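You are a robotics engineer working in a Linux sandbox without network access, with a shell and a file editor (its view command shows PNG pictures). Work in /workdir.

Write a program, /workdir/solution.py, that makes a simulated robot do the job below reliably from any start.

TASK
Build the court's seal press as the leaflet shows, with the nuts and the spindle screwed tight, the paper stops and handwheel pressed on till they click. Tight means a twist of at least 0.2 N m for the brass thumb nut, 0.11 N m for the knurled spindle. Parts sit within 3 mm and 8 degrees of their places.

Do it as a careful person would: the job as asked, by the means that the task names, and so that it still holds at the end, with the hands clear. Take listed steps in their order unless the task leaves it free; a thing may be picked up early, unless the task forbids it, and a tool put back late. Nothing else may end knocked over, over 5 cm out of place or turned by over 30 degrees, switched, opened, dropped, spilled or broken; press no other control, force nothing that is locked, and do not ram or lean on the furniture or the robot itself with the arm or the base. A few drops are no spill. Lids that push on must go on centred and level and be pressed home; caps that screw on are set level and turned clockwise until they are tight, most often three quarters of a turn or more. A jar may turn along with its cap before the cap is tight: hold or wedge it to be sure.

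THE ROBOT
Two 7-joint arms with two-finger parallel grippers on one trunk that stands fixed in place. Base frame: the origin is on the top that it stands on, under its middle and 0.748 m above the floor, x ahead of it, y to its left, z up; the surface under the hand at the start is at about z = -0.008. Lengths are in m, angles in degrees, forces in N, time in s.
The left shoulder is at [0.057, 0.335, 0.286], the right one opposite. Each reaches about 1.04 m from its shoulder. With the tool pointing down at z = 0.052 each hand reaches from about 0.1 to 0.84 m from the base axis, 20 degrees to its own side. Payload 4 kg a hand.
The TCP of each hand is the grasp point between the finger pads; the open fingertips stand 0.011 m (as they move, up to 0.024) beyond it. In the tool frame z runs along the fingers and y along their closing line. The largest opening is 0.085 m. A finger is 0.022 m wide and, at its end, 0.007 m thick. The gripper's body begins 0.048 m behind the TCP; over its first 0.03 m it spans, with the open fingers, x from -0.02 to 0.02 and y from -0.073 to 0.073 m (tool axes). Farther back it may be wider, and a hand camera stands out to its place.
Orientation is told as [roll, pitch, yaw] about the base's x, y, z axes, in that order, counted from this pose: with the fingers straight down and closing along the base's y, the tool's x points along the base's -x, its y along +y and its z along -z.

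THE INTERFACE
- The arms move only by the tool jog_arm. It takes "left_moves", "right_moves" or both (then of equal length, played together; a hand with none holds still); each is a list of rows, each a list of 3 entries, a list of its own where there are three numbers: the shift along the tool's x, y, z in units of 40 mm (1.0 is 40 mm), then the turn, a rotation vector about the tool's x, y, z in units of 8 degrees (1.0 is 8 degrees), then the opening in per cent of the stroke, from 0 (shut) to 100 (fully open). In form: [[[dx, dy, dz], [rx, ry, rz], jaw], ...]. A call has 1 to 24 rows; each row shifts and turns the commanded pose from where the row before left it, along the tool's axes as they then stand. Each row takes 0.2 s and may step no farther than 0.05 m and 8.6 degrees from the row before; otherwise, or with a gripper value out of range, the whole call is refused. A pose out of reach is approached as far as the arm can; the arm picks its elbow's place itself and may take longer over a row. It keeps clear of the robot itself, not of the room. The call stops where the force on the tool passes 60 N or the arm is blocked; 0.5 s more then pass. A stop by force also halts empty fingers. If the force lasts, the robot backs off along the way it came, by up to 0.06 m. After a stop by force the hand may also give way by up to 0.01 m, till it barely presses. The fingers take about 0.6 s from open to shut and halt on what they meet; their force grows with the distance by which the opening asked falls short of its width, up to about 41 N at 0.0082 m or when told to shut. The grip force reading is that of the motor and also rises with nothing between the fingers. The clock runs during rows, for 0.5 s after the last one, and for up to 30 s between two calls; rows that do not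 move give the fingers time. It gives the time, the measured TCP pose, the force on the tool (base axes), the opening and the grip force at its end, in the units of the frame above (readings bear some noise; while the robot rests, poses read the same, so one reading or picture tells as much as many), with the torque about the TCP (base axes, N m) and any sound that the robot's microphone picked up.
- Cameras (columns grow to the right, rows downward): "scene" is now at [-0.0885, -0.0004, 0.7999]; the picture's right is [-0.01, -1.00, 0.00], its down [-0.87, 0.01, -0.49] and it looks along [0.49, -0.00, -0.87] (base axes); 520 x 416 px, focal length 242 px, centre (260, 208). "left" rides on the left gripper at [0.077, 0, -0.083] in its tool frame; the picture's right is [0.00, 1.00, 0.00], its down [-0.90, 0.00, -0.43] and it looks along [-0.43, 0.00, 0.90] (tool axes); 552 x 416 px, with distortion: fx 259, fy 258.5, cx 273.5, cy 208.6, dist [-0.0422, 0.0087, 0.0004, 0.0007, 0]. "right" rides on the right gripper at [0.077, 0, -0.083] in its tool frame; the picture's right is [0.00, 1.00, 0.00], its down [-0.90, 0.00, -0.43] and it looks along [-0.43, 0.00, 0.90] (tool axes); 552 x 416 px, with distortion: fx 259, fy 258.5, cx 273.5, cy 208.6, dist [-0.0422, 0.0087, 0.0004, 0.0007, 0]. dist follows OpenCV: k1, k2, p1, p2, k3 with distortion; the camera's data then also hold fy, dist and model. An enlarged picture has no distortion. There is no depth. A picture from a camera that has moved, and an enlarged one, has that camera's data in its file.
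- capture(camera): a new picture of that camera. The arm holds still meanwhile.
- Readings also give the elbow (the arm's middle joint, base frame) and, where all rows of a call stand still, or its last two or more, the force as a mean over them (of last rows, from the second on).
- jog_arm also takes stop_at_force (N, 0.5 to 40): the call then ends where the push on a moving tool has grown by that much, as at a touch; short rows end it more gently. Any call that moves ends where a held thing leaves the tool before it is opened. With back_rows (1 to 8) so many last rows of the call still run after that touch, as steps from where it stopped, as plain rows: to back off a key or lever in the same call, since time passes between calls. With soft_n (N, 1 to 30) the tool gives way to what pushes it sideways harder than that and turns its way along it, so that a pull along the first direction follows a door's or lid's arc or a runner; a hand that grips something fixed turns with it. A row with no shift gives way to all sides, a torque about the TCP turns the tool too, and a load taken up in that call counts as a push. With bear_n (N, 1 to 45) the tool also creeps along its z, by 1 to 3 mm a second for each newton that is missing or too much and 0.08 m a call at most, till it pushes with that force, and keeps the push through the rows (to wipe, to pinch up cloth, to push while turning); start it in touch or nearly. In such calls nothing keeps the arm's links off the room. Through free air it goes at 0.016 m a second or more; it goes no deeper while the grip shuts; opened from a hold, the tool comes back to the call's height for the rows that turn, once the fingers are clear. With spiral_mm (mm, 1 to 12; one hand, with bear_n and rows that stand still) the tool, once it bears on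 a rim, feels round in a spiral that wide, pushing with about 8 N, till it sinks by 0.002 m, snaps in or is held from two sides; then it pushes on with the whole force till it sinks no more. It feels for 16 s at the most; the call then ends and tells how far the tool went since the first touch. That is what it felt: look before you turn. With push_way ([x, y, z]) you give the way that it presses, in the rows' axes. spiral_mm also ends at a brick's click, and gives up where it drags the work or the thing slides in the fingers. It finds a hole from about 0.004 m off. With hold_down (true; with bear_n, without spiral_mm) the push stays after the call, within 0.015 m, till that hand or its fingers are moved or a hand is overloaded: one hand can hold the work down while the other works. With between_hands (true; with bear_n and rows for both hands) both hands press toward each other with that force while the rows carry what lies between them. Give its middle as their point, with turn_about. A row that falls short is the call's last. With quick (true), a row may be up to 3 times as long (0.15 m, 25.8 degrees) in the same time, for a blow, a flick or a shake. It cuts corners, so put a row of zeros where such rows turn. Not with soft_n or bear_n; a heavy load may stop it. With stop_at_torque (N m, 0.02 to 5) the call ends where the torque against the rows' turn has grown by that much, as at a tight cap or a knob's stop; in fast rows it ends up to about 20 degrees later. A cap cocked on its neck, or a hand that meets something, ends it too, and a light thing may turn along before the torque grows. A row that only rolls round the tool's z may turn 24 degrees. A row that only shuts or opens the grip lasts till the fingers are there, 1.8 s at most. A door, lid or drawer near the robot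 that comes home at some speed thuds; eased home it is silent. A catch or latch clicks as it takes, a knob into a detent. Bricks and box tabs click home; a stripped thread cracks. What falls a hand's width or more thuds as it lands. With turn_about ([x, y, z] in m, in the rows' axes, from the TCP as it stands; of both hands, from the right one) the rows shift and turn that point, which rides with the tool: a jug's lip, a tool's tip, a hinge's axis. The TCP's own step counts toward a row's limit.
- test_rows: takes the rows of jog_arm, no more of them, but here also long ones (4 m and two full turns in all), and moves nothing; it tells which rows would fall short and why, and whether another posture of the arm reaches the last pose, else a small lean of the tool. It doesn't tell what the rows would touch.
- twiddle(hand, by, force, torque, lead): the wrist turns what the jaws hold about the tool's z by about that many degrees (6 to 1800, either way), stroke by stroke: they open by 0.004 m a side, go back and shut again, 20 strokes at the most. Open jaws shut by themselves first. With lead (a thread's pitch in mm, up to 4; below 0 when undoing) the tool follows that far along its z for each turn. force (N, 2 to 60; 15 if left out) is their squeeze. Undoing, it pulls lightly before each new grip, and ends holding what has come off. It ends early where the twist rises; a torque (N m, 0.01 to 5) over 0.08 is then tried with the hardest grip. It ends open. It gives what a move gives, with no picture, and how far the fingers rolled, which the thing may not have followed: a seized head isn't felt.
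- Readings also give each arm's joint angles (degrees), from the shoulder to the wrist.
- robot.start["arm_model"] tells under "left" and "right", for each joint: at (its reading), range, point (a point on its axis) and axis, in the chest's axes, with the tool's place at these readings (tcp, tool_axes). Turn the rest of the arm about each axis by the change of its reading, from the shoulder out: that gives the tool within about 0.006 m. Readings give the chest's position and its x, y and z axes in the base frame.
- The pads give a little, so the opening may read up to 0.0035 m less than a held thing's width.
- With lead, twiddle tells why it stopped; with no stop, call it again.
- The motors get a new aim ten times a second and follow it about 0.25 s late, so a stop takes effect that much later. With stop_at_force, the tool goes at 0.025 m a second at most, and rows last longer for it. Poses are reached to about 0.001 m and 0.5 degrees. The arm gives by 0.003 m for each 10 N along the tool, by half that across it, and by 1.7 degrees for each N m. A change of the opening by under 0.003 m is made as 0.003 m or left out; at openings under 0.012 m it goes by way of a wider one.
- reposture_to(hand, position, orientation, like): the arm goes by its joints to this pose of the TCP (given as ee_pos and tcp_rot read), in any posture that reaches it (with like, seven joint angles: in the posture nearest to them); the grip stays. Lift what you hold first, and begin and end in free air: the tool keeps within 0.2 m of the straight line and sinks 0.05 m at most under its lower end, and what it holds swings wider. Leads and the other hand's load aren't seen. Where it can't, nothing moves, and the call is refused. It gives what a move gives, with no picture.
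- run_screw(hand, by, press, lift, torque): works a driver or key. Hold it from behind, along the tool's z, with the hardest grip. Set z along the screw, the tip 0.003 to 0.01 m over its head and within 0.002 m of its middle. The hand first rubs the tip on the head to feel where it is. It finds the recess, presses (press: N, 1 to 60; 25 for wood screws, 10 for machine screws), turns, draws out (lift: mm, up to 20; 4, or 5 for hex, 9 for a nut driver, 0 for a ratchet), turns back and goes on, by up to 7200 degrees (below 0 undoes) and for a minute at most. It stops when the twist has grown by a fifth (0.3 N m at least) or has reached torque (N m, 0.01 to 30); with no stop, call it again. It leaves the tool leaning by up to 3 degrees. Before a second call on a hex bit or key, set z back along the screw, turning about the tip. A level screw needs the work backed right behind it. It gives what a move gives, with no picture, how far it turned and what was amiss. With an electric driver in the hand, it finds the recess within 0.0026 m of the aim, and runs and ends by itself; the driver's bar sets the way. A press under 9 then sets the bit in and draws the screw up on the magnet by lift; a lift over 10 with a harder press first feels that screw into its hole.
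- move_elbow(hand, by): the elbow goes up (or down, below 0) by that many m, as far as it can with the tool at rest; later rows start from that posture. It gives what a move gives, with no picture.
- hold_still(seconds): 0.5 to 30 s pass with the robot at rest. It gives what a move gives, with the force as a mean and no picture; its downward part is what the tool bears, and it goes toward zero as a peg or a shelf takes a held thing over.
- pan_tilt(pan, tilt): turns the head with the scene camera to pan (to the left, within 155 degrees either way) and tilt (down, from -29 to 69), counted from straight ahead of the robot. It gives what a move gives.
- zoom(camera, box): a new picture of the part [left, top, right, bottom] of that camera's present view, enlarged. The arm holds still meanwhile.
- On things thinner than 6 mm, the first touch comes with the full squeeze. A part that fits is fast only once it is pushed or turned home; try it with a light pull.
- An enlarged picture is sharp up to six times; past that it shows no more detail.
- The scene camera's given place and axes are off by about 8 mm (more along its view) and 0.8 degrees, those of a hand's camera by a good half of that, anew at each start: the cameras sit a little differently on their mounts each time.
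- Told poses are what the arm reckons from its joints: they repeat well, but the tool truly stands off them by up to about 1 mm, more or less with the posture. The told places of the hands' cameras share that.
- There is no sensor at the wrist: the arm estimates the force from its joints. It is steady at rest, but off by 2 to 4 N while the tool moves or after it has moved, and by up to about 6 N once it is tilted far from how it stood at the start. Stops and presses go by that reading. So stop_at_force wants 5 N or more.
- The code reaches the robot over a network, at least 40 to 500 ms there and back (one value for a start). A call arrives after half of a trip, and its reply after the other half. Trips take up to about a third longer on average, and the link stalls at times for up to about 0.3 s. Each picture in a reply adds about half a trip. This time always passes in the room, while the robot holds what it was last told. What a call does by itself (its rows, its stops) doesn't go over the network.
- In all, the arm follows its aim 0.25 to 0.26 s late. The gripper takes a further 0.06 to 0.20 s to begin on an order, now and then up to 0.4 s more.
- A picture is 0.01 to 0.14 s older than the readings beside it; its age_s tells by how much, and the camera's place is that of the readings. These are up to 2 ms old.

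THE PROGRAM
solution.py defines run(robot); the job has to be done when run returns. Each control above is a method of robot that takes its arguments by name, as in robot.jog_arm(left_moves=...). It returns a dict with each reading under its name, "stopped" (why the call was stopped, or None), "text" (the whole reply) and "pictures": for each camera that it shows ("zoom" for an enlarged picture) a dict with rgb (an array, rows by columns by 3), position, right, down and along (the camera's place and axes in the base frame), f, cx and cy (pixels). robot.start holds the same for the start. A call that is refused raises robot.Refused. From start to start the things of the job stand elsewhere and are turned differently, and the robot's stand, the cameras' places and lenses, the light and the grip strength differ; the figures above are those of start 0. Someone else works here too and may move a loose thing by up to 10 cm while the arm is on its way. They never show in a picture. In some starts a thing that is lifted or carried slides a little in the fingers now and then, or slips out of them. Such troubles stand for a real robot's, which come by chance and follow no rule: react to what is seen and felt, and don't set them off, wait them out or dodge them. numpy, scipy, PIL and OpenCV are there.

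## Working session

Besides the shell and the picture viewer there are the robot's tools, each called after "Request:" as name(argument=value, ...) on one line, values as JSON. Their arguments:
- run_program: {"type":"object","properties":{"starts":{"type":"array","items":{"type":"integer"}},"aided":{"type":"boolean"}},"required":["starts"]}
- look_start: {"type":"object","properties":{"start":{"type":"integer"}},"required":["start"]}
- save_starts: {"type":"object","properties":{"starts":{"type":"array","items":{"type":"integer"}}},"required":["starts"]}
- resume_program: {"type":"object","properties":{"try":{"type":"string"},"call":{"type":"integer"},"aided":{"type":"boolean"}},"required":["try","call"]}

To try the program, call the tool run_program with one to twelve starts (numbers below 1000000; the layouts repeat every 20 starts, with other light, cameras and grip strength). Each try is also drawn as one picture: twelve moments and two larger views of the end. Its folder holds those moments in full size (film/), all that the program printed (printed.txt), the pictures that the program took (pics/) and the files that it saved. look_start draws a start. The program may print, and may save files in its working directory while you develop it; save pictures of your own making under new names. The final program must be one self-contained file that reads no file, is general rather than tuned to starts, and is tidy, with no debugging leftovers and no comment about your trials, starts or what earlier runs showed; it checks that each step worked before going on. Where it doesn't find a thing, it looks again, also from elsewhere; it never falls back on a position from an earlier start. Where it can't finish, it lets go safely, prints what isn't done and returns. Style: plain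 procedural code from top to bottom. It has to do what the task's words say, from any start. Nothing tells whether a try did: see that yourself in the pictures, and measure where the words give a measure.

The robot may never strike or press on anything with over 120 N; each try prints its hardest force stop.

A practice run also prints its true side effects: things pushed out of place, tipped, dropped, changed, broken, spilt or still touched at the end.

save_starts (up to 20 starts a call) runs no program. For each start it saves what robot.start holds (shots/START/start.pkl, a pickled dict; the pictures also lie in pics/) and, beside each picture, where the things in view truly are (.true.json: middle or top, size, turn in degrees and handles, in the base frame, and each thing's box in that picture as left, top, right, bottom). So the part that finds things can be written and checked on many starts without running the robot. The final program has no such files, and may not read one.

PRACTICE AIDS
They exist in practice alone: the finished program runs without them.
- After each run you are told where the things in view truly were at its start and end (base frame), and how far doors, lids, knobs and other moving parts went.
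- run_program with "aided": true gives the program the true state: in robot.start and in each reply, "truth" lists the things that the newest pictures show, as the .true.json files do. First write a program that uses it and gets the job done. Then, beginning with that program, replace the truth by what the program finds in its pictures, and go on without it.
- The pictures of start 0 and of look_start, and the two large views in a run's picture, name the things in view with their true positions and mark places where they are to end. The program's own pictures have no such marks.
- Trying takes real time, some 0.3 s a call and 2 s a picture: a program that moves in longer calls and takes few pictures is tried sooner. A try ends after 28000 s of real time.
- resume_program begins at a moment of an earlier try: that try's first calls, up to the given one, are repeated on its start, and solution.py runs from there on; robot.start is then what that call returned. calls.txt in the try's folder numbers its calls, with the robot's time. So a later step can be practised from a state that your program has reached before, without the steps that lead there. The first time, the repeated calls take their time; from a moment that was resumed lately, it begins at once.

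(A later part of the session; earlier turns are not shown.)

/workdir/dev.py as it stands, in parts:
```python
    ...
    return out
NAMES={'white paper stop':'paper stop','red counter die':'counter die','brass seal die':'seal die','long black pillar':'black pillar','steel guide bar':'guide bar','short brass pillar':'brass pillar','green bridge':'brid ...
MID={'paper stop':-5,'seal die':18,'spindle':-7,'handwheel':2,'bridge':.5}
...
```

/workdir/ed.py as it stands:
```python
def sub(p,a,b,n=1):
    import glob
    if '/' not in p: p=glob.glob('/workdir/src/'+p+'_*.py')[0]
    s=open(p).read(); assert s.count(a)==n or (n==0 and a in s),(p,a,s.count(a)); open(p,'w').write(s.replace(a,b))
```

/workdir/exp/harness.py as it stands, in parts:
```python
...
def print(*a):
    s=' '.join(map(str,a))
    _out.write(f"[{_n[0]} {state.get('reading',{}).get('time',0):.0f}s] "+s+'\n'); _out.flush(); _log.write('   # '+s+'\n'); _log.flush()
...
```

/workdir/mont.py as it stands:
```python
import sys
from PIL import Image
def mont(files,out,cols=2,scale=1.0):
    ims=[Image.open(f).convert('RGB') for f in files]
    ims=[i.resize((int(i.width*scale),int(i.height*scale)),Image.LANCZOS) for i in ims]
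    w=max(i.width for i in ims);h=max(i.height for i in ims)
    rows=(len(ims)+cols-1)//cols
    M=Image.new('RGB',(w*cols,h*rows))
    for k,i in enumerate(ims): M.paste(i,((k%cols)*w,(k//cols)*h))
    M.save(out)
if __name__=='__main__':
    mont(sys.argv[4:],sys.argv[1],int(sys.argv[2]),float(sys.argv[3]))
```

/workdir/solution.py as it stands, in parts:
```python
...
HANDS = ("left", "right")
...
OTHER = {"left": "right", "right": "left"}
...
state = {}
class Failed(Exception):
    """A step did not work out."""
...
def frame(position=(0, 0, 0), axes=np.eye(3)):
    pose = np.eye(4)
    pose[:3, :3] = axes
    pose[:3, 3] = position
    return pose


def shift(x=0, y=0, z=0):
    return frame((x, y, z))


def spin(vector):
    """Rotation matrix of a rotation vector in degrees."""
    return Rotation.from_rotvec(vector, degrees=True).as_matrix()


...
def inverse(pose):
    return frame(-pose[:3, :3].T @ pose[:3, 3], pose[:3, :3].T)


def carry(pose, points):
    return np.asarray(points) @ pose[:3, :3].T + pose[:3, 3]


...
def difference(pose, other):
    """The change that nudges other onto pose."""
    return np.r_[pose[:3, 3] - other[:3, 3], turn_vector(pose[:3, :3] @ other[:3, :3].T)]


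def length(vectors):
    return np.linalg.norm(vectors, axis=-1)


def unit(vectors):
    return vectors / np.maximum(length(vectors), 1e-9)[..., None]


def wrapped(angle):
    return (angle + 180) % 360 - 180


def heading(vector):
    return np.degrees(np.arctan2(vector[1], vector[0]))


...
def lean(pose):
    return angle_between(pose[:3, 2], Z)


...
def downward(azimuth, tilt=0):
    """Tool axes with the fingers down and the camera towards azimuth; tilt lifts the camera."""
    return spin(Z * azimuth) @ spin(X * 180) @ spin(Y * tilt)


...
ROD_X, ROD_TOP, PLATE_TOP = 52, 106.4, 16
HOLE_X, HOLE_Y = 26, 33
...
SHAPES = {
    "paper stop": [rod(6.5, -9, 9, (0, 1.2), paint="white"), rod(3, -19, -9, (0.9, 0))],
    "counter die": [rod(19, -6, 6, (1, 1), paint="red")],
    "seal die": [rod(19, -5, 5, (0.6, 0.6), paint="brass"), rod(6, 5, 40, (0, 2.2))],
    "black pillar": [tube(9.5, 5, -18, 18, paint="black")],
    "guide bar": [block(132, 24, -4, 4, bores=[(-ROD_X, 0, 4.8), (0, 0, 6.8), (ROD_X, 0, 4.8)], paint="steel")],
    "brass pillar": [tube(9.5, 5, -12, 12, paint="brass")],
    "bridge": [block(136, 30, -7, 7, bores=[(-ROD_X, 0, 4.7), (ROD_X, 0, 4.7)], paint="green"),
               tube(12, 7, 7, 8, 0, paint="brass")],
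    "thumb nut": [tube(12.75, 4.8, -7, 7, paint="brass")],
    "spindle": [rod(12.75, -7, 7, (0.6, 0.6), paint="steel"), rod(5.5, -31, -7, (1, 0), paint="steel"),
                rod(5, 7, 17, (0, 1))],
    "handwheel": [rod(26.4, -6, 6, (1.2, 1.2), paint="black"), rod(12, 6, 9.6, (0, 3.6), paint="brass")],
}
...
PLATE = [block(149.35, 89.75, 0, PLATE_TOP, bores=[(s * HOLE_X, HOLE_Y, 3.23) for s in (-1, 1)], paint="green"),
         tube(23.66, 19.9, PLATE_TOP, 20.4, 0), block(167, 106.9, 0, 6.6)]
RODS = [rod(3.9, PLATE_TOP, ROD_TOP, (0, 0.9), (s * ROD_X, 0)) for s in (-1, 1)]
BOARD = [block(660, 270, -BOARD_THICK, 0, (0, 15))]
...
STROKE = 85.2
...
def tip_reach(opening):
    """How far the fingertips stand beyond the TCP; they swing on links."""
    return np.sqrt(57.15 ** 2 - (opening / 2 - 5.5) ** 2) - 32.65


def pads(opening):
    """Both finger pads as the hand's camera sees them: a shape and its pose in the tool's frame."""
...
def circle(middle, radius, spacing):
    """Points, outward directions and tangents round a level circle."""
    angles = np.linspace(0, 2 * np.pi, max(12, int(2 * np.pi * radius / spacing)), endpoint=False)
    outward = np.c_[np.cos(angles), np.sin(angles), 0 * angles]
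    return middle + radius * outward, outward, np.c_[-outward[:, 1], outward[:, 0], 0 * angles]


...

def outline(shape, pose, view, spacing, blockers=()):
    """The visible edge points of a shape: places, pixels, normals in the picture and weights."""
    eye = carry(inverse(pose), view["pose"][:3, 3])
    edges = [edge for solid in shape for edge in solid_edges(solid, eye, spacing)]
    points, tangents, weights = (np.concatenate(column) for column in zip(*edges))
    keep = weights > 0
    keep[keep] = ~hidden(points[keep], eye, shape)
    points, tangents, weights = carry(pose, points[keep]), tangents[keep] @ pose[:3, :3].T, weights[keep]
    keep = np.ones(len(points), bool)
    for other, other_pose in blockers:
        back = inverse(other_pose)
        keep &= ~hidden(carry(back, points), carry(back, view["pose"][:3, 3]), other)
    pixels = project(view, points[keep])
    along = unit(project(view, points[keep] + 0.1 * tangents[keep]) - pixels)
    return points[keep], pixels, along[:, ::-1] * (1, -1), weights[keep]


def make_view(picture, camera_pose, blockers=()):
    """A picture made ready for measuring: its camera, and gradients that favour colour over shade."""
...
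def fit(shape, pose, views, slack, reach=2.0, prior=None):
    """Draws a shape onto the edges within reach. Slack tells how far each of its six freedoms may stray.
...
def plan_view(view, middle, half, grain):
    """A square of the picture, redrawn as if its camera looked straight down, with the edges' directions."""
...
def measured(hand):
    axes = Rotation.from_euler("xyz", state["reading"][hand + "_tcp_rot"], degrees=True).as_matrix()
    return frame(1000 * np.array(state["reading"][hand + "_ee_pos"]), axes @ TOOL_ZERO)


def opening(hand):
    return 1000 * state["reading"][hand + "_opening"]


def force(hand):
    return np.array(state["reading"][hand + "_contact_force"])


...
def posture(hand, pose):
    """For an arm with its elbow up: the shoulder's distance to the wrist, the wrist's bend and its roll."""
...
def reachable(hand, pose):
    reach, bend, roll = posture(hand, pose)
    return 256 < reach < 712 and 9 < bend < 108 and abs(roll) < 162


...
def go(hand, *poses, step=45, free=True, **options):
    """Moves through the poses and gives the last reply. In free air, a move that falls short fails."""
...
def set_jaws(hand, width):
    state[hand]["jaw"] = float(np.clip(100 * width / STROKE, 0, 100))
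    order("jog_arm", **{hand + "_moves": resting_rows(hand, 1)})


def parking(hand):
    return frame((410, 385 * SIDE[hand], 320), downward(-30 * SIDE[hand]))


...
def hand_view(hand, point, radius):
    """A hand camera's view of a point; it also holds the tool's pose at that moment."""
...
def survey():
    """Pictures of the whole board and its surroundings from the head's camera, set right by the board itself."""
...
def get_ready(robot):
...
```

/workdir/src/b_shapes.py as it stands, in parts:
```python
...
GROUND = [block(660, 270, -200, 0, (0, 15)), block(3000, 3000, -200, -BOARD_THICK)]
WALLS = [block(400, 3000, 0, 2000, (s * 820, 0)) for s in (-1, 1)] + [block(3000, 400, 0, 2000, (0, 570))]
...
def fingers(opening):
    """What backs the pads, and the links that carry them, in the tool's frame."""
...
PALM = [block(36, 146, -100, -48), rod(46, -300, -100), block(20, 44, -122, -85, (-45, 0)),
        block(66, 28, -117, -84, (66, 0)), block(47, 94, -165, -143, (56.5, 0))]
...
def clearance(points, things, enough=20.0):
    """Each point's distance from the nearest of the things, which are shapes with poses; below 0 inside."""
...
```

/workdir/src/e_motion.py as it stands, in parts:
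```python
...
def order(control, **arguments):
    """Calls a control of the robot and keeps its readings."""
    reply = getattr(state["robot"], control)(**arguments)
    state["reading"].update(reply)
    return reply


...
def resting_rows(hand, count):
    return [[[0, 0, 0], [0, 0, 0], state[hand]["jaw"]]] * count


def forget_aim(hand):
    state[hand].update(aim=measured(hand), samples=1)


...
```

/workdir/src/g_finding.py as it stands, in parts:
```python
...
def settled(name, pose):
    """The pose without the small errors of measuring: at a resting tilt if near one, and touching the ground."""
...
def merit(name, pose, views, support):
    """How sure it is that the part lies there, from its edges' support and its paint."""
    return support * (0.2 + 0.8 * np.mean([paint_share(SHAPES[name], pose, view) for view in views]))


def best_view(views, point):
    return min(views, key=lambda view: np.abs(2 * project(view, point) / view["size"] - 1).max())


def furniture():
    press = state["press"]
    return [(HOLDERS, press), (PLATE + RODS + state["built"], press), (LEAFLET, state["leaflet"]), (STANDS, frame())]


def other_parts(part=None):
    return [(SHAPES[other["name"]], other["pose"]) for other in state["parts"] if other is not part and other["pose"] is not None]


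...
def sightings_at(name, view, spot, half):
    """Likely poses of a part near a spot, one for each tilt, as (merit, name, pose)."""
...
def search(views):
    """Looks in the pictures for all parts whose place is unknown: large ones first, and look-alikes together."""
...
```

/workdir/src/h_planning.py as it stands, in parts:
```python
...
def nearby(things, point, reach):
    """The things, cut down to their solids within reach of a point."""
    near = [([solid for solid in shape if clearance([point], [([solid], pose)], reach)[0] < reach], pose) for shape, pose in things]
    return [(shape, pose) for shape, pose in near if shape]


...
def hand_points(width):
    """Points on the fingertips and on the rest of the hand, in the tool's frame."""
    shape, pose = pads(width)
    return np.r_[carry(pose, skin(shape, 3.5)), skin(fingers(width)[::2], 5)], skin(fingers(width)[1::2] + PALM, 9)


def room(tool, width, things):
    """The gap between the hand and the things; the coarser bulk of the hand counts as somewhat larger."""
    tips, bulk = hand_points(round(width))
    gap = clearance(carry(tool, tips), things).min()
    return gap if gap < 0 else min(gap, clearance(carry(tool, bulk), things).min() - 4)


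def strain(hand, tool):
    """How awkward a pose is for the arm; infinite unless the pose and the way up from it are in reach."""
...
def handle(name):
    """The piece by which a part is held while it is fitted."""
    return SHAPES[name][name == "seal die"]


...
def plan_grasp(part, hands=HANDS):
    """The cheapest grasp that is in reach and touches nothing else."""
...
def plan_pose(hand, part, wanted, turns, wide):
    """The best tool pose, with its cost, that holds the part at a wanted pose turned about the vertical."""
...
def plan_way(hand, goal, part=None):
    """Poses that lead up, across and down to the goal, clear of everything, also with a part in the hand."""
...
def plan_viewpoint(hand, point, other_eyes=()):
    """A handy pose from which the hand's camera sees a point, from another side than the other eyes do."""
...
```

```bash
cd /workdir && cat > src/i_handling.py <<'E'
# ---------------------------------------------------------------- taking a part up and turning it upright

def travel(hand, goal, part=None):
    go(hand, *plan_way(hand, goal, part), step=30 if part else 45)


def park(hand):
    if length(difference(state[hand]["aim"], parking(hand))) > 10:
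        travel(hand, parking(hand))


def look_over():
    """Checks from the head's camera that the loose parts lie where they did, and searches for those that do not."""
    for hand in HANDS:
        park(hand)
    views = survey()
    for part in state["parts"]:
        if part["pose"] is not None:
            view = best_view(views, part["pose"][:3, 3])
            pose, support, _ = fit(SHAPES[part["name"]], part["pose"], [view], [2, 2, 0.3, 0.5, 0.5, 3], 1.5)
            score = merit(part["name"], pose, [view], support)
            if score < 0.6 * part["merit"]:
                print("lost", part["name"], round(score, 2), round(part["merit"], 2))  #DBG
                part["pose"] = None
    search(views)


def close_view(hand, part):
    """The hand camera's view of a loose part."""
    point = part["pose"][:3, 3]
    screens = nearby(furniture() + other_parts(part) + [(BOARD, shift(z=-2) @ state["press"])], point, 90)
    return hand_view(hand, point, extent(SHAPES[part["name"]]) + 18, screens)


def inspect(hand, part):
    """Measures a loose part from two sides. Gives the small shift between the part's pose and where this hand sees it."""
    name, point, views = part["name"], part["pose"][:3, 3], []
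    state[hand]["jaw"] = 100.0
    for _ in range(2):
        travel(hand, plan_viewpoint(hand, point, [view["pose"][:3, 3] for view in views]))
        views.append(close_view(hand, part))
    guesses = [part["pose"]] + [pose for view in views for _, _, pose in sightings_at(name, view, point, 12)]
    fits = [fit(SHAPES[name], pose, views, [4, 4, 4, 8, 8, 8], 3) for pose in guesses]
    score, pose = max(((merit(name, pose, views, support), pose) for pose, support, _ in fits), key=lambda result: result[0])
    print("inspect", hand, name, round(score, 2), "lean", round(lean(pose), 1), "moved", (pose - part["pose"])[:3, 3], "settle", (pose - settled(name, pose))[:3, 3], truth_error(name, pose))  #DBG
    sketch(views, [(SHAPES[name], pose)], f"{name} {score:.2f}")  #DBG
    if score < 0.2:
        part["pose"] = None
        raise Failed(f"the {name} is not where it was seen")
    part["pose"] = settled(name, pose)
    return (pose - part["pose"])[:3, 3]


def pick_up(part):
    """Grasps and lifts a loose part. Gives the hand and what has to follow."""
    name = part["name"]
    try:
        looking = plan_grasp(part)["hand"]
    except Failed:
        looking = "left" if part["pose"][1, 3] > 0 else "right"
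    offset = inspect(looking, part)
    grasp = plan_grasp(part)
    hand, tool, pose = grasp["hand"], shift(*offset) @ grasp["tool"], shift(*offset) @ part["pose"]
    print("grasp", {k: v for k, v in grasp.items() if k not in ("tool", "hold")}, grasp["hold"][:3, 2:].T.ravel(), "tilt", round(180 - lean(tool)))  #DBG
    park(OTHER[hand])
    state[hand]["jaw"] = 100 * grasp["wide"] / STROKE
    rise = np.ptp(carry(pose, skin(SHAPES[name], 10))[:, 2]) + 6
    travel(hand, shift(z=rise + 40) @ tool)
    go(hand, shift(z=rise) @ tool, step=20)
    view = close_view(hand, part)
    seen, support, _ = fit(SHAPES[name], pose, [view], [2, 2, 0.1, 0.1, 0.1, 2], 1.5)
    print("last look", round(merit(name, seen, [view], support), 2), difference(seen, pose))  #DBG
    if merit(name, seen, [view], support) < 0.2 or length(difference(seen, pose)) > 4:
        raise Failed(f"the {name} has moved")
    tool = shift(*(seen - pose)[:3, 3]) @ tool
    go(hand, tool, step=5, free=False, stop_at_force=10)
    if (measured(hand) - tool)[2, 3] > 2.5:
        raise Failed(f"the fingers met something on their way to the {name}")
    set_jaws(hand, 0)
    part.update(pose=None, hand=hand, hold=grasp["hold"], width=grasp["width"], wide=grasp["wide"])
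    check_grip(part)
    go(hand, shift(z=rise + 25) @ tool, step=10)
    measure_hold(part)
    return grasp["route"]


def check_grip(part):
    if not -4 < opening(part["hand"]) - part["width"] < 2:
        raise Failed(f"the {part['name']} is not in the fingers as it should be")


def measure_hold(part, screens=()):
    """Measures how the part sits in the fingers."""
    hand, shape = part["hand"], SHAPES[part["name"]]
    check_grip(part)
    view = hand_view(hand, (measured(hand) @ part["hold"])[:3, 3], extent(shape) + 12, screens)
    tool = view["tool"]
    pose, support, _ = fit(shape, tool @ part["hold"], [view], [1, 0.3, 1, 0.3, 3, 0.3], 2, axes=tool[:3, :3])
    print("hold", round(support, 2), round(merit(part["name"], pose, [view], support), 2), difference(inverse(tool) @ pose, part["hold"]), "o", opening(hand), truth_error(part["name"], pose))  #DBG
    sketch([view], [(shape, pose)], f"hold {support:.2f}")  #DBG
    part["hold"] = inverse(tool) @ pose


def plan_passing(part):
    """Where the hand holds the part out so that the other can take it by its top: both tools' poses."""
    name, giver, taker = part["name"], part["hand"], OTHER[part["hand"]]
    solid, axis = handle(name), part["hold"][:3, 2]
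    width, top = 2 * solid["half"][1], solid["middle"][2] + solid["half"][2]
    free = top - carry(inverse(part["hold"]), hand_points(round(part["width"]))[0])[:, 2].max()
    place = carry(part["hold"], Z * (top - min(free - 1.5, GRIP_DEPTHS[name]) + tip_reach(width)))
    outward = unit(np.cross(Y, axis)) * np.sign(np.cross(Y, axis) @ (Z - 0.1 * X))
    taking = frame(place, np.c_[outward, np.cross(outward, axis), -axis])
    things, options = [(GROUND + WALLS, state["press"])] + furniture(), []
    for x, z in ((340, 190), (400, 230), (300, 230), (340, 280)):
        for azimuth in range(0, 360, 15):
            for tilt in range(-90, 91, 10):
                giving = frame((x, 0, z), downward(azimuth, tilt))
                if reachable(giver, giving @ shift(z=-70)) and reachable(taker, giving @ taking @ shift(z=-80)):
                    options.append((strain(giver, giving) + strain(taker, giving @ taking), giving))
    for cost, giving in sorted(options, key=lambda option: option[0]):
        if free > 6 and cost < np.inf and min(room(giving, STROKE, things), room(giving @ taking, STROKE, things)) > 15:
            return giving, taking
    raise Failed(f"the {name} cannot be passed on")


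def pass_on(part):
    """Passes the part to the other hand, which takes it from its top."""
    name, giver, taker = part["name"], part["hand"], OTHER[part["hand"]]
    shape, width = SHAPES[name], 2 * handle(name)["half"][1]
    giving, taking = plan_passing(part)
    travel(giver, giving, part)
    measure_hold(part)
    hold = inverse(plan_passing(part)[1]) @ part["hold"]
    pose = measured(giver) @ part["hold"]
    state[taker]["jaw"] = 100 * (width + 14) / STROKE
    travel(taker, pose @ inverse(hold) @ shift(z=-80))
    go(taker, pose @ inverse(hold) @ shift(z=-25), step=20)
    view = hand_view(taker, pose[:3, 3], extent(shape) + 12, hand_solids(giver))
    seen, support, _ = fit(shape, pose, [view], [1, 1, 1, 1, 1, 1], 2.5)
    print("passing", round(support, 2), difference(seen, pose), truth_error(name, seen))  #DBG
    sketch([view], [(shape, seen)], f"pass {support:.2f}")  #DBG
    check_grip(part)
    go(taker, seen @ inverse(hold), step=5, free=False, stop_at_force=10)
    if length(difference(measured(taker), seen @ inverse(hold))[:3]) > 3:
        raise Failed(f"the other hand does not reach the {name}")
    set_jaws(taker, 0)
    set_jaws(giver, part["width"] + 16)
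    part.update(hand=taker, hold=hold, width=width, wide=width + 10)
    go(giver, state[giver]["aim"] @ shift(z=-70), step=15)
    park(giver)
    measure_hold(part)


def set_down(part):
    """Puts the part on a free spot of the mat where it is easy to grasp, upright if the hold allows."""
    name, hand, press = part["name"], part["hand"], state["press"]
    spots = carry(press, [(x, y, 0) for x in range(-280, 281, 10) for y in range(-90, 91, 10)])
    gaps = clearance(spots + Z * 3, furniture() + other_parts(part), extent(SHAPES[name]) + 30)
    efforts = [strain(hand, frame(spot + Z * 30, downward(heading(spot - shoulder(hand))))) for spot in spots]
    spots = spots[np.argsort(np.array(efforts) - 0.05 * gaps)][:60:4]
    for tilt in RESTING_TILTS[name]:
        axis = part["hold"][:3, 2]
        ups = [spin(Y * way * tilt) @ axis for way in (-1, 1)]
        up = min(ups, key=lambda vector: vector[2])
        resting = frame(axes=downward(0, heading((-up[2], up[0]))) @ part["hold"][:3, :3])
        resting = shift(z=-carry(resting, skin(SHAPES[name], 2))[:, 2].min()) @ resting
        for spot in spots if up[2] < -0.5 else ():
            cost, tool = plan_pose(hand, part, shift(*spot) @ resting, range(0, 360, 15), part["wide"])
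            if cost < 0.6:
                travel(hand, shift(z=60) @ tool, part)
                go(hand, shift(z=8) @ tool, step=20)
                go(hand, shift(z=-0.3) @ tool, step=2, free=False, stop_at_force=7)
                pose = measured(hand) @ part["hold"]
                set_jaws(hand, part["wide"])
                part.update(pose=settled(name, pose), hand=None, merit=0.3)
                go(hand, shift(z=60) @ tool, step=15)
                return
    raise Failed(f"there is no room to put the {name} down")


def fetch(name, goal):
    """Brings a part of that name into a hand that holds it from its top."""
    look_over()
    known = [part for part in state["parts"] if part["name"] == name and part["pose"] is not None]
    if not known:
        raise Failed(f"the {name} is not to be found")
    part = min(known, key=lambda part: length(part["pose"][:3, 3] - goal))
    for _ in range(3):
        route = pick_up(part)
        if route == "pass on":
            pass_on(part)
        if route in ("ready", "pass on"):
            return part
        set_down(part)
    raise Failed(f"the {name} cannot be turned upright")


E
cat > src/j_building.py <<'E'
# ---------------------------------------------------------------- building the press

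# The leaflet's order: each part, its place in the press, and its height where it first meets its seat.
STEPS = [("paper stop", (-HOLE_X, HOLE_Y, 25), 35), ("paper stop", (HOLE_X, HOLE_Y, 25), 35),
         ("counter die", (0, 0, 22), 26.4), ("seal die", (0, 0, 32.5), 32.5),
         ("black pillar", (-ROD_X, 0, 34), ROD_TOP + 18), ("black pillar", (ROD_X, 0, 34), ROD_TOP + 18),
         ("guide bar", (0, 0, 56), ROD_TOP + 4),
         ("brass pillar", (-ROD_X, 0, 72), ROD_TOP + 12), ("brass pillar", (ROD_X, 0, 72), ROD_TOP + 12),
         ("bridge", (0, 0, 91), ROD_TOP + 7),
         ("thumb nut", (-ROD_X, 0, 105), ROD_TOP + 7), ("thumb nut", (ROD_X, 0, 105), ROD_TOP + 7),
         ("spindle", (0, 0, 106), 130), ("handwheel", (0, 0, 119), 129)]


def measure_press(hand, screens):
    """Measures the press anew from where the hand is, since the arm's own error changes with its posture."""
    view = hand_view(hand, carry(state["press"], Z * 45), 95, [(state["built"], state["press"]), *screens])
    pose, support, _ = fit(PLATE + RODS, state["press"], [view], [2, 2, 1, 0, 0, 1], 2)
    print("press", hand, round(support, 2), difference(pose, state["press"]))  #DBG
    sketch([view], [(PLATE + RODS, pose)], f"press {support:.2f}")  #DBG
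    if support < 0.3:
        raise Failed("the press is not where it was")
    state["press"] = pose


def tool_for(part, x, y, z):
    """The tool's pose that holds the part upright at a place of the press."""
    now = state[part["hand"]]["aim"] @ part["hold"]
    axes = spin(unit(np.cross(now[:3, 2], Z)) * lean(now)) @ now[:3, :3]
    if part["name"] in BARS:
        axes = spin(Z * wrapped(2 * (heading(state["press"][:3, 0]) - heading(axes[:, 0]))) / 2) @ axes
    return frame(carry(state["press"], (x, y, z)), axes) @ inverse(part["hold"])


def held_height(part):
    return (inverse(state["press"]) @ measured(part["hand"]) @ part["hold"])[2, 3]


def line_up(part, place, entry):
    """Carries the part to just over its place, and measures the press and the part there."""
    hand, shape, (x, y, z) = part["hand"], SHAPES[part["name"]], place
    turns = (0, 180) if part["name"] in BARS else range(0, 360, 15)
    _, tool = plan_pose(hand, part, state["press"] @ shift(x, y, z), turns, part["width"] + 8)
    if tool is None:
        raise Failed(f"there is no room to fit the {part['name']}")
    travel(hand, shift(z=max(entry - z + 25, 40)) @ tool, part)
    go(hand, tool_for(part, x, y, entry + 10), step=15)
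    measure_press(hand, [(shape, measured(hand) @ part["hold"])])
    measure_hold(part, furniture())
    go(hand, tool_for(part, x, y, entry + 3), step=5)


def let_go(part):
    hand = part["hand"]
    set_jaws(hand, part["width"] + 8)
    part["hand"] = None
    go(hand, shift(z=35) @ state[hand]["aim"], step=12)


def slide_on(part, place):
    """Lowers the part onto its seat."""
    hand, (x, y, z) = part["hand"], place
    go(hand, tool_for(part, x, y, z - 0.5), step=3, free=False, stop_at_force=8)
    print("slid", round(held_height(part) - z, 2), force(hand))  #DBG
    if held_height(part) > z + 2:
        raise Failed(f"the {part['name']} does not go down")


def check_seat(hand, name, place):
    press = state["press"]
    view = hand_view(hand, carry(press, place), extent(SHAPES[name]) + 12, [(RODS, press), (PLATE + state["built"], shift(z=-1) @ press)])
    pose, support, _ = fit(SHAPES[name], press @ shift(*place), [view], [1, 1, 1, 2, 2, 1], 2)
    print("seat", name, round(support, 2), difference(inverse(press) @ pose, shift(*place)), truth_error(name, press @ shift(*place)))  #DBG
    sketch([view], [(SHAPES[name], pose)], f"seat {support:.2f}")  #DBG


E
python - <<'E'
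from ed import sub
sub('b','''def skin(shape, spacing):''','''def extent(shape):
    """How far a shape reaches from its origin."""
    return length(skin(shape, 50)).max()


def skin(shape, spacing):''')
sub('d','''    extent = max(length(np.abs(solid["middle"]) + solid["half"]) for solid in shape)
    flat = plan_view(view, middle, half + 1.5 * extent + 8 * grain, grain, paint)''','''    flat = plan_view(view, middle, half + 1.7 * extent(shape) + 10 * grain, grain, paint)''')
sub('e','''def shoulder(hand):''','''def hand_solids(hand):
    """The hand's fingers as they now stand, as shapes with poses."""
    shape, pose = pads(opening(hand))
    return [(fingers(opening(hand)), measured(hand)), (shape, measured(hand) @ pose)]


def shoulder(hand):''')
sub('f','''    shape, pose = pads(opening(hand))
    view = make_view(picture, tool @ arm["mount"], [(fingers(opening(hand)), tool), (shape, tool @ pose), *blockers])
''','''    view = make_view(picture, tool @ arm["mount"], [*hand_solids(hand), *blockers])
''')
sub('h','''    other = OTHER[hand]
    pad_shape, pad_pose = pads(opening(other))
    return [(GROUND + WALLS, state["press"]), (fingers(opening(other)) + PALM, measured(other)),
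            (pad_shape, measured(other) @ pad_pose)] + furniture() + other_parts(part)
''','''    other_hand = [(PALM, measured(OTHER[hand])), *hand_solids(OTHER[hand])]
    return [(GROUND + WALLS, state["press"])] + other_hand + furniture() + other_parts(part)
''')
E
cat >> exp/harness.py <<'E'
_NAMES={'white paper stop':'paper stop','red counter die':'counter die','brass seal die':'seal die','long black pillar':'black pillar','steel guide bar':'guide bar','short brass pillar':'brass pillar','green bridge':'bridge','brass thumb nut':'thumb nut','knurled spindle':'spindle','black handwheel':'handwheel'}
_MID={'paper stop':-5,'seal die':18,'spindle':-7,'handwheel':2,'bridge':.5}
def truth_error(name,pose):
    c=pose[:3,3]+_MID.get(name,0)*pose[:3,2]
    e=[(c-1000*np.array(t['centre']),t) for t in TRUTH.get('last',[]) if _NAMES.get(t['name'])==name]
    if not e: return ''
    d,t=min(e,key=lambda x:np.linalg.norm(x[0])); return f"TRUE err {d.round(1)} tilt {t.get('tilt')}"
def sketch(views,items,text=''):
    ims=[]
    for view in views:
        im=np.ascontiguousarray(view['rgb']).copy()
        for k,(shape,pose) in enumerate(items):
            _,px,_,w=outline(shape,pose,view,max(0.8,5*length(view['pose'][:3,3]-pose[:3,3])/view['f']),view['blockers'])
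            for p in px:
                if abs(p).max()<1e4: cv2.circle(im,(int(round(p[0]*16)),int(round(p[1]*16))),12,[(255,0,255),(0,80,255),(0,255,255)][k%3],-1,cv2.LINE_AA,4)
        cv2.putText(im,f'{_n[0]} {text}',(4,22),0,0.75,(0,0,0),4); cv2.putText(im,f'{_n[0]} {text}',(4,22),0,0.75,(255,255,0),2); ims.append(im)
    for k,im in enumerate(ims): cv2.imwrite(f'k{_n[0]:04d}{"ab"[k%2]}.jpg',im[...,::-1])
    pickle.dump(dict(views=[{k:(cv2.imencode('.png',x)[1] if k=='rgb' else x) for k,x in v.items() if k not in('dx','dy','paints')} for v in views],items=items,text=text,press=state['press'],truth=TRUTH.get('last')),open(f'k{_n[0]:04d}.pkl','wb'))
def checkpoint(tag):
    st={k:v for k,v in state.items() if k not in('robot','reading')}
    st['lenses']={c:{k:(np.zeros(x.shape[:2]+(0,)) if k=='rgb' else x) for k,x in p.items()} for c,p in st['lenses'].items()}
    pickle.dump(st,open(f'c{_n[0]:04d}.pkl','wb')); print('CHECKPOINT',tag)
def restore(robot,blob,n):
    import base64
    state.clear(); state.update(pickle.loads(base64.b64decode(blob))); state.update(robot=robot,reading=dict(robot.start)); _n[0]=n
E
cat > exp/e9.py <<'E'
def run(robot):
    try:
        get_ready(robot)
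        for name,place,entry in STEPS[:1]:
            checkpoint(name)
            part=fetch(name,carry(state['press'],place))
            checkpoint('fetched')
            line_up(part,place,entry)
            checkpoint('lined')
            hand=part['hand']; x,y,z=place
            for h in np.arange(entry+1,z-8,-1.5):
                go(hand,tool_for(part,x,y,h),step=3,free=False)
                print('aim',h,'at',round(held_height(part),2),force(hand))
                if force(hand)[2]>40: break
            let_go(part); check_seat(hand,name,place)
    except Exception: print(traceback.format_exc())
E
cat > mk.sh <<'E'
#!/bin/bash
# mk.sh exp/eN.py [checkpoint.pkl]
cat src/*.py exp/harness.py $1 > solution.py
if [ -n "$2" ]; then n=$(basename $2 .pkl | sed 's/^c0*//'); echo "RESUME=('$(base64 -w0 $2)',$n)" >> solution.py; else echo "RESUME=None" >> solution.py; fi
python -m pyflakes solution.py 2>/dev/null | head; python -c "import ast;ast.parse(open('solution.py').read())"
E
chmod +x mk.sh; ./mk.sh exp/e9.py
```

```text
(no output)
```

Request:
run_program(starts=[0,5,17], aided=true)

```text
start 0: the program ran to its end; ended at 176 s after 91 calls; force stops 0; side effects: none; picture: runs/016_start0/film.png
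truly, at the start (base frame, m): red counter die middle [0.275, 0.122, 0.008], turned 74.0 degrees; brass seal die middle [0.287, -0.15, 0.024], turned -83.0 degrees; steel guide bar middle [0.413, 0.218, 0.014], turned -83.0 degrees; green bridge middle [0.466, -0.147, 0.017], turned 101.0 degrees; long black pillar middle [0.238, 0.329, 0.02], turned 89.0 degrees; short brass pillar middle [0.413, 0.045, 0.014], turned -18.0 degrees; long black pillar middle [0.446, -0.279, 0.02], turned 117.0 degrees; short brass pillar middle [0.395, -0.206, 0.014], turned 174.0 degrees; brass thumb nut middle [0.387, 0.367, 0.002], turned 112.0 degrees; white paper stop middle [0.437, 0.296, 0.008], turned -84.0 degrees; brass thumb nut middle [0.351, -0.223, 0.009], turned 174.0 degrees; white paper stop middle [0.344, -0.345, -0.002], turned 77.0 degrees; knurled spindle middle [0.371, 0.174, 0.015], turned 32.0 degrees; black handwheel middle [0.369, -0.125, 0.01], turned -83.0 degrees; seal press leaflet middle [0.585, 0.047, 0.125], turned -83.0 degrees; seal press base middle [0.332, 0.017, 0.055], turned -83.0 degrees
truly, at the end (base frame, m): red counter die middle [0.275, 0.122, 0.008], turned 74.0 degrees; brass seal die middle [0.287, -0.15, 0.024], turned -83.0 degrees; steel guide bar middle [0.414, 0.218, 0.014], turned -83.0 degrees; green bridge middle [0.466, -0.147, 0.017], turned 101.0 degrees; long black pillar middle [0.238, 0.33, 0.02], turned 89.0 degrees; short brass pillar middle [0.413, 0.046, 0.014], turned -18.0 degrees; long black pillar middle [0.446, -0.279, 0.02], turned 117.0 degrees; short brass pillar middle [0.395, -0.205, 0.014], turned 174.0 degrees; brass thumb nut middle [0.387, 0.367, 0.002], turned 112.0 degrees; white paper stop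 middle [0.362, 0.046, 0.022], turned -173.0 degrees; brass thumb nut middle [0.351, -0.223, 0.009], turned 174.0 degrees; knurled spindle middle [0.366, 0.183, 0.015], turned 122.0 degrees; black handwheel middle [0.369, -0.125, 0.01], turned -83.0 degrees; seal press base middle [0.332, 0.017, 0.055], turned -83.0 degrees; seal press board middle [0.347, 0.018, 0.01], turned -83.0 degrees; seal press leaflet middle [0.585, 0.047, 0.125], turned -83.0 degrees

start 5: the program ran to its end; ended at 129 s after 55 calls; force stops 0; side effects: none; picture: runs/016_start5/film.png
truly, at the start (base frame, m): red counter die middle [0.226, 0.059, 0.013], turned -68.0 degrees; brass seal die middle [0.423, -0.076, 0.029], turned 179.0 degrees; steel guide bar middle [0.424, 0.185, 0.019], turned -94.0 degrees; green bridge middle [0.398, -0.194, 0.022], turned -94.0 degrees; long black pillar middle [0.247, 0.296, 0.025], turned -74.0 degrees; short brass pillar middle [0.324, 0.171, 0.019], turned 82.0 degrees; long black pillar middle [0.348, -0.318, 0.025], turned 131.0 degrees; short brass pillar middle [0.46, -0.281, 0.006], turned 84.0 degrees; brass thumb nut middle [0.309, 0.306, 0.014], turned -17.0 degrees; white paper stop middle [0.353, 0.269, 0.013], turned 26.0 degrees; brass thumb nut middle [0.271, -0.319, 0.014], turned 158.0 degrees; white paper stop middle [0.337, -0.273, 0.013], turned 122.0 degrees; knurled spindle middle [0.226, -0.058, 0.02], turned -2.0 degrees; black handwheel middle [0.256, -0.164, 0.014], turned 52.0 degrees; seal press leaflet middle [0.56, -0.014, 0.129], turned -94.0 degrees; seal press base middle [0.306, 0.003, 0.06], turned -94.0 degrees
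truly, at the end (base frame, m): red counter die middle [0.226, 0.059, 0.013], turned -68.0 degrees; brass seal die middle [0.423, -0.076, 0.029], turned 179.0 degrees; steel guide bar middle [0.424, 0.185, 0.019], turned -94.0 degrees; green bridge middle [0.398, -0.194, 0.022], turned -94.0 degrees; long black pillar middle [0.247, 0.296, 0.025], turned -74.0 degrees; short brass pillar middle [0.324, 0.171, 0.019], turned 82.0 degrees; long black pillar middle [0.348, -0.318, 0.025], turned 131.0 degrees; short brass pillar middle [0.46, -0.281, 0.006], turned 84.0 degrees; brass thumb nut middle [0.309, 0.306, 0.014], turned -17.0 degrees; white paper stop middle [0.353, 0.269, 0.013], turned 26.0 degrees; brass thumb nut middle [0.271, -0.319, 0.014], turned 158.0 degrees; white paper stop middle [0.337, -0.273, 0.013], turned 122.0 degrees; knurled spindle middle [0.226, -0.058, 0.02], turned -2.0 degrees; black handwheel middle [0.256, -0.164, 0.014], turned 52.0 degrees; seal press base middle [0.306, 0.003, 0.06], turned -94.0 degrees; seal press board middle [0.321, 0.002, 0.015], turned -94.0 degrees

start 17: the program ran to its end; ended at 106 s after 55 calls; force stops 0; side effects: none; picture: runs/016_start17/film.png
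truly, at the start (base frame, m): red counter die middle [0.303, 0.279, 0.012], turned 116.0 degrees; brass seal die middle [0.44, 0.122, 0.029], turned -122.0 degrees; steel guide bar middle [0.441, 0.297, 0.018], turned -89.0 degrees; green bridge middle [0.448, -0.083, 0.022], turned -89.0 degrees; long black pillar middle [0.358, 0.352, 0.024], turned -11.0 degrees; short brass pillar middle [0.329, 0.205, 0.018], turned 165.0 degrees; long black pillar middle [0.363, -0.245, 0.005], turned 5.0 degrees; short brass pillar middle [0.471, -0.176, 0.018], turned -161.0 degrees; brass thumb nut middle [0.364, 0.445, 0.008], turned 148.0 degrees; white paper stop middle [0.306, 0.387, 0.013], turned 55.0 degrees; brass thumb nut middle [0.398, -0.117, 0.013], turned -92.0 degrees; white paper stop middle [0.308, -0.138, 0.013], turned -91.0 degrees; knurled spindle middle [0.455, 0.061, 0.019], turned 19.0 degrees; black handwheel middle [0.313, -0.062, 0.014], turned 127.0 degrees; seal press leaflet middle [0.594, 0.11, 0.129], turned -89.0 degrees; seal press base middle [0.34, 0.105, 0.059], turned -89.0 degrees
truly, at the end (base frame, m): red counter die middle [0.303, 0.279, 0.012], turned 116.0 degrees; brass seal die middle [0.44, 0.122, 0.029], turned -122.0 degrees; steel guide bar middle [0.441, 0.297, 0.018], turned -89.0 degrees; green bridge middle [0.448, -0.083, 0.022], turned -89.0 degrees; long black pillar middle [0.358, 0.352, 0.024], turned -11.0 degrees; short brass pillar middle [0.329, 0.205, 0.018], turned 165.0 degrees; long black pillar middle [0.363, -0.245, 0.005], turned 5.0 degrees; short brass pillar middle [0.471, -0.176, 0.018], turned -161.0 degrees; brass thumb nut middle [0.364, 0.445, 0.008], turned 148.0 degrees; white paper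 stop middle [0.306, 0.387, 0.013], turned 55.0 degrees; brass thumb nut middle [0.398, -0.117, 0.013], turned -92.0 degrees; white paper stop middle [0.308, -0.138, 0.013], turned -91.0 degrees; knurled spindle middle [0.455, 0.061, 0.019], turned 19.0 degrees; black handwheel middle [0.313, -0.062, 0.014], turned 127.0 degrees; seal press base middle [0.34, 0.105, 0.059], turned -89.0 degrees; seal press board middle [0.355, 0.106, 0.014], turned -89.0 degrees
```

```bash
cd /workdir && for s in 0 5 17; do grep -v "\] \(left\|right\) press\|unwind" runs/016_start$s/out.txt; echo; done; grep ">>" runs/016_start0/log.txt | sed 's/ sw=.*>>/ >>/' | tail -12; python mont.py v/a.png 4 0.7 runs/016_start0/k*.jpg runs/016_start5/k*.jpg runs/016_start17/k*.jpg
```

```text
[24 44s] left mount [ 4.84 -4.8   2.87  0.23 -0.49 -0.1 ] press [331.95  16.41   1.21] -83.14 worst 0.7
[24 44s] left mount [ 4.63 -4.79  2.3   0.23 -0.44 -0.12] press [331.97  16.42   1.7 ] -83.12 worst 1.3
[41 76s] right mount [-2.07  3.83  7.66  0.4   0.03  0.04] press [331.52  15.72   0.61] -83.13 worst 1.6
[41 76s] right mount [-1.95  3.99  7.13  0.44  0.01  0.  ] press [331.54  15.72   1.14] -83.09 worst 1.9
[42 82s] CHECKPOINT paper stop
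[48 82s] survey 0.73 [-1.51 -5.22  7.61 -0.67  0.06  0.05]
[52 113s] inspect left paper stop 0.34 lean 90.1 moved [0.18 0.57 0.9 ] settle [0.  0.  0.9] TRUE err [0.7 0.3 0.5] tilt 90
[52 113s] grasp {'cost': 1.6012409015889384, 'hand': 'left', 'route': 'pass on', 'width': 6.0, 'wide': 18.0} [ -0.99   0.     0.13 -20.88   0.    22.74] tilt 8
[55 119s] last look 0.4 [-0.35  0.15 -0.01  0.01  0.   -0.1 ]
[59 125s] hold 0.41 0.14 [-0.14  0.    0.15  0.    1.28  0.01] o 5.8999999999999995 TRUE err [-0.   0.1  0.3] tilt 90
[61 130s] hold 0.54 0.21 [-0.11 -0.01  0.02  0.   -0.4   0.01] o 5.8999999999999995 TRUE err [-0.1 -0.6  0.2] tilt 48
[64 138s] passing 0.57 [-1.06  0.15 -0.73 -0.18 -0.2  -0.22] TRUE err [-1.2 -0.3 -0.6] tilt 48
[70 150s] hold 0.64 0.33 [-0.55 -0.19 -0.17 -0.06  1.81  0.  ] o 12.9 TRUE err [-1.1  0.  -0.7] tilt 48
[70 150s] CHECKPOINT fetched
[73 157s] press right 0.69 [-0.28 -0.09 -0.16 -0.    0.    0.1 ]
[74 157s] hold 0.42 0.08 [-0.01  0.03  0.38 -0.05 -2.5  -0.  ] o 12.9 TRUE err [-1.6 -0.2 -1.4] tilt 2
[75 160s] CHECKPOINT lined
[76 161s] aim 36.0 at 36.21 [ 0.3 -0.4  0.6]
[77 162s] aim 34.5 at 34.81 [ 0.5 -0.7  0.6]
[78 162s] aim 33.0 at 33.91 [-0.1 -1.2  2.8]
[79 164s] aim 31.5 at 33.61 [-0.6 -1.4  4.6]
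[80 164s] aim 30.0 at 33.61 [-2.  -2.1  7.6]
[81 166s] aim 28.5 at 33.51 [-2.8 -3.3 11.6]
[82 166s] aim 27.0 at 33.51 [-3.2 -3.8 13.6]
[83 167s] aim 25.5 at 27.41 [-2.4 -2.1  5.3]
[84 168s] aim 24.0 at 26.71 [-2.8 -2.1  5.8]
[85 169s] aim 22.5 at 25.01 [-2.7 -2.4  5.8]
[86 170s] aim 21.0 at 24.71 [-3.3 -3.4  9. ]
[87 171s] aim 19.5 at 24.71 [-3.7 -3.9 11.2]
[88 172s] aim 18.0 at 24.71 [-4.1 -4.4 13.2]
[91 176s] seat paper stop 0.63 [ 0.26  0.4  -0.51 -0.24 -0.64  0.  ] TRUE err [-1.2 -0.5 -1. ] tilt 1

[24 48s] left mount [ 1.7  -1.53 -2.12  0.25  0.14  0.39] press [306.16   2.71   5.78] -93.82 worst 0.9
[24 48s] left mount [ 1.46 -1.34 -2.67  0.29  0.19  0.37] press [306.2    2.72   6.24] -93.79 worst 1.2
[41 82s] right mount [-5.84 -2.15  8.11  0.01 -0.46  0.32] press [305.46   2.4    5.72] -93.8 worst 1.5
[41 82s] right mount [-5.72 -2.13  7.54 -0.   -0.48  0.38] press [305.48   2.4    6.31] -93.86 worst 1.4
[42 89s] CHECKPOINT paper stop
[48 89s] survey 0.75 [  7.55   4.47 -10.96   0.37  -0.1    0.12]
[52 121s] inspect left paper stop 0.39 lean 89.6 moved [0.5  0.33 0.77] settle [0.   0.   0.77] TRUE err [ 0.2 -0.4  0.5] tilt 90
[52 121s] grasp {'cost': 1.6837753733866176, 'hand': 'left', 'route': 'pass on', 'width': 6.0, 'wide': 18.0} [ 0.99  0.   -0.13 22.88  0.   18.48] tilt 8
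[55 128s] last look 0.12 [ 0.1   0.09 -0.    0.   -0.   -0.03]
[55 128s] Traceback (most recent call last):
  File "solution.py", line 1438, in run
    part=fetch(name,carry(state['press'],place))
  File "solution.py", line 1294, in fetch
    route = pick_up(part)
  File "solution.py", line 1179, in pick_up
    raise Failed(f"the {name} has moved")
<run_path>.Failed: the paper stop has moved


[24 40s] left mount [-0.27 -6.18  0.78  0.02  0.01  0.12] press [339.87 105.63   5.78] -89.07 worst 1.3
[24 40s] left mount [-0.35 -6.18  0.53  0.03  0.03  0.12] press [339.89 105.63   6.  ] -89.07 worst 1.2
[41 69s] right mount [ 6.37 -0.48 -0.77  0.2  -0.42 -0.05] press [339.37 105.73   5.57] -89.16 worst 0.7
[41 69s] right mount [ 6.42 -0.59 -1.37  0.18 -0.42 -0.06] press [339.41 105.72   6.15] -89.16 worst 0.8
[42 75s] CHECKPOINT paper stop
[48 75s] survey 0.75 [-13.64  -7.7    1.41  -0.35   0.61  -0.86]
[52 100s] inspect left paper stop 0.34 lean 89.4 moved [0.05 0.12 0.28] settle [0.   0.   0.28] TRUE err [-0.   0.4 -0.2] tilt 90
[52 100s] grasp {'cost': 1.7211768934068667, 'hand': 'left', 'route': 'pass on', 'width': 6.0, 'wide': 18.0} [ 0.97 -0.   -0.26 22.52  0.   14.84] tilt 15
[55 105s] last look 0.12 [-0.09 -0.14  0.   -0.    0.    0.04]
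[55 105s] Traceback (most recent call last):
  File "solution.py", line 1438, in run
    part=fetch(name,carry(state['press'],place))
  File "solution.py", line 1294, in fetch
    route = pick_up(part)
  File "solution.py", line 1179, in pick_up
    raise Failed(f"the {name} has moved")
<run_path>.Failed: the paper stop has moved


85 t=169.4 jog_arm {'right_moves': 1} | r [361.   45.4  47.7] [0.0, 0.7, -172.8] F[-2.7, -2.4, 5.8] M[0.03, 0.06, 0.18] o=12.9 g=41.0 >> heard: snap
```

View /workdir/v/a.png

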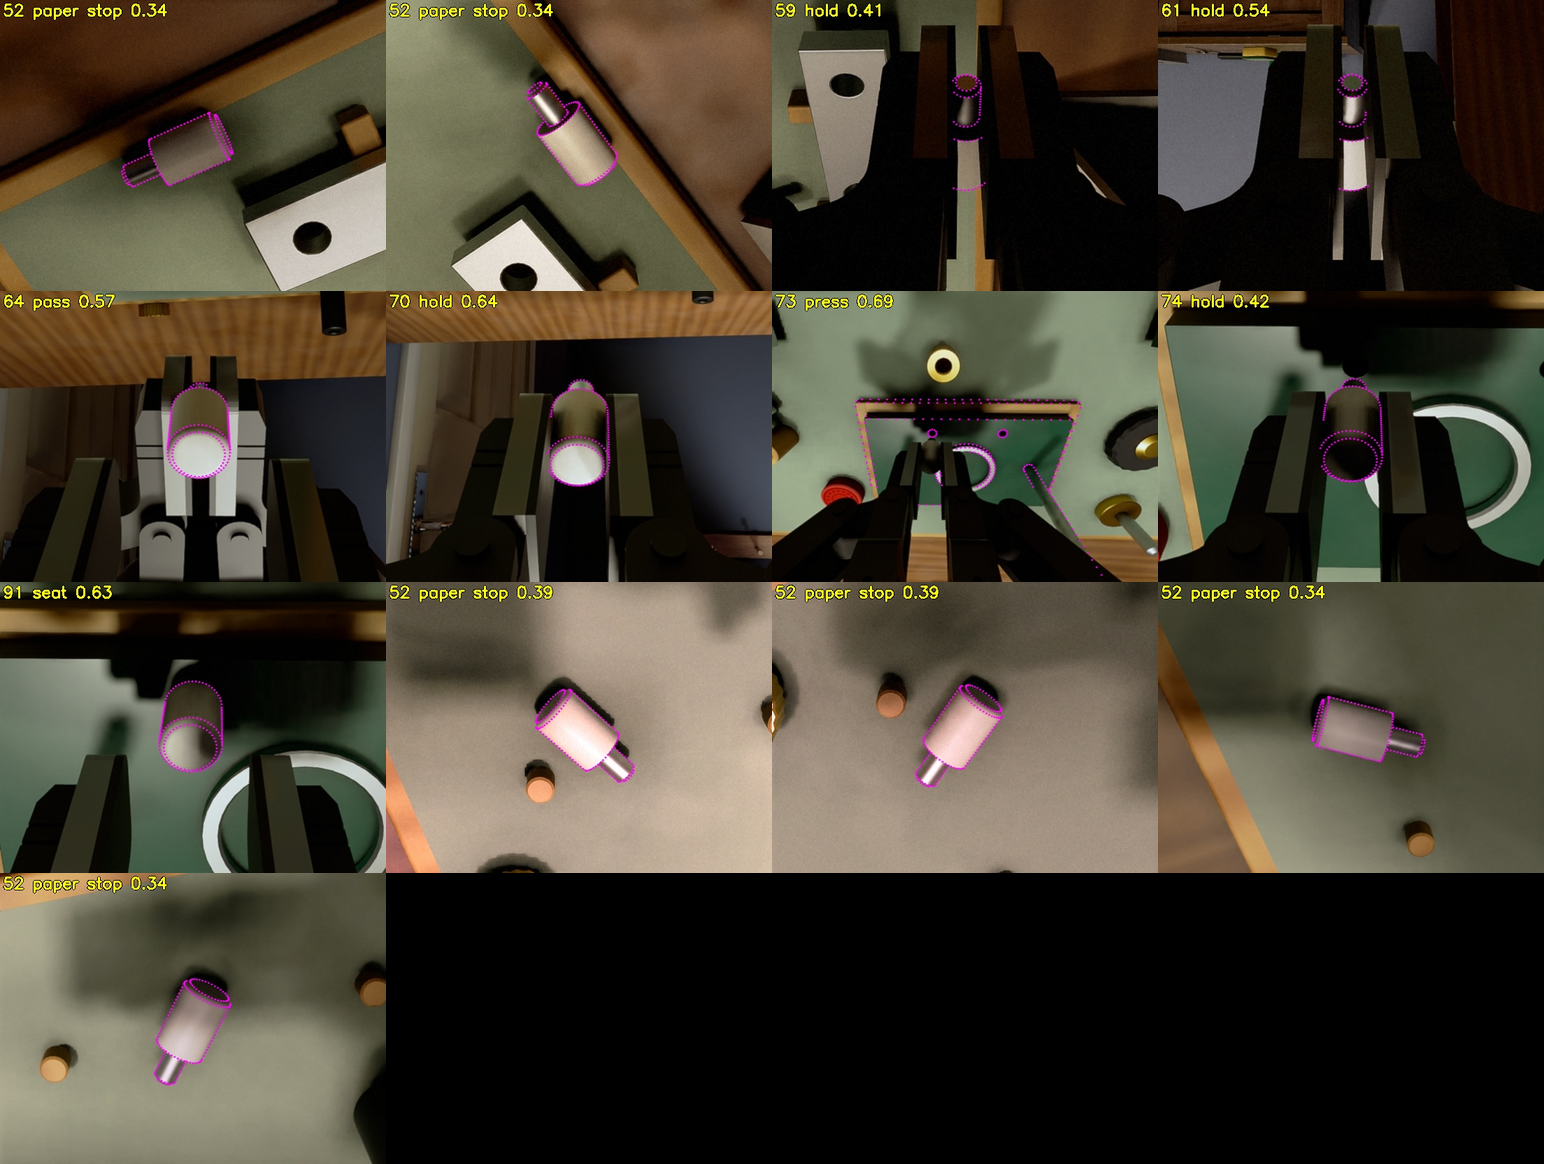

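```bash
cd /workdir && python - <<'E'
from ed import sub
sub('i','''    print("last look", round(merit(name, seen, [view], support), 2), difference(seen, pose))  #DBG
    if merit(name, seen, [view], support) < 0.2 or length(difference(seen, pose)) > 4:''','''    print("last look", round(support, 2), difference(seen, pose))  #DBG
    sketch([view], [(SHAPES[name], seen)], f"last {support:.2f}")  #DBG
    if support < 0.3 or length(difference(seen, pose)) > 4:''')
E
cat > exp/e9.py <<'E'
def run(robot):
    try:
        if RESUME: restore(robot,*RESUME)
        else: get_ready(robot); state['step']=0
        for name,place,entry in STEPS[state['step']:11]:
            checkpoint(name)
            part=fetch(name,carry(state['press'],place))
            line_up(part,place,entry)
            checkpoint('lined')
            hand=part['hand']; x,y,z=place
            if name in('paper stop','handwheel'):
                go(hand,tool_for(part,x,y,entry),step=3,free=False)
                order('jog_arm',**{hand+'_moves':resting_rows(hand,10)},bear_n=35,spiral_mm=3)
                forget_aim(hand)
                print('at',round(held_height(part),2),force(hand))
            elif name in('thumb nut','spindle'):
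                for h in np.arange(entry+1,z-8,-1.5):
                    go(hand,tool_for(part,x,y,h),step=3,free=False)
                    print('aim',h,'at',round(held_height(part),2),force(hand))
                    if force(hand)[2]>6: break
                checkpoint('touch')
                for k in range(3):
                    order('twiddle',hand=hand,by=360,force=20,torque=0.3,lead=1.25)
                    forget_aim(hand)
                    print('at',round(held_height(part),2),force(hand))
                    check_seat(hand,name,(x,y,held_height(part)))
            else: slide_on(part,place)
            let_go(part); check_seat(hand,name,place)
            state['built']=state['built']+[s|{'middle':s['middle']+place} for s in SHAPES[name]]
            state['parts']=[p for p in state['parts'] if p is not part]; state['step']+=1
    except Exception: print(traceback.format_exc())
E
./mk.sh exp/e9.py
```

```text
(no output)
```

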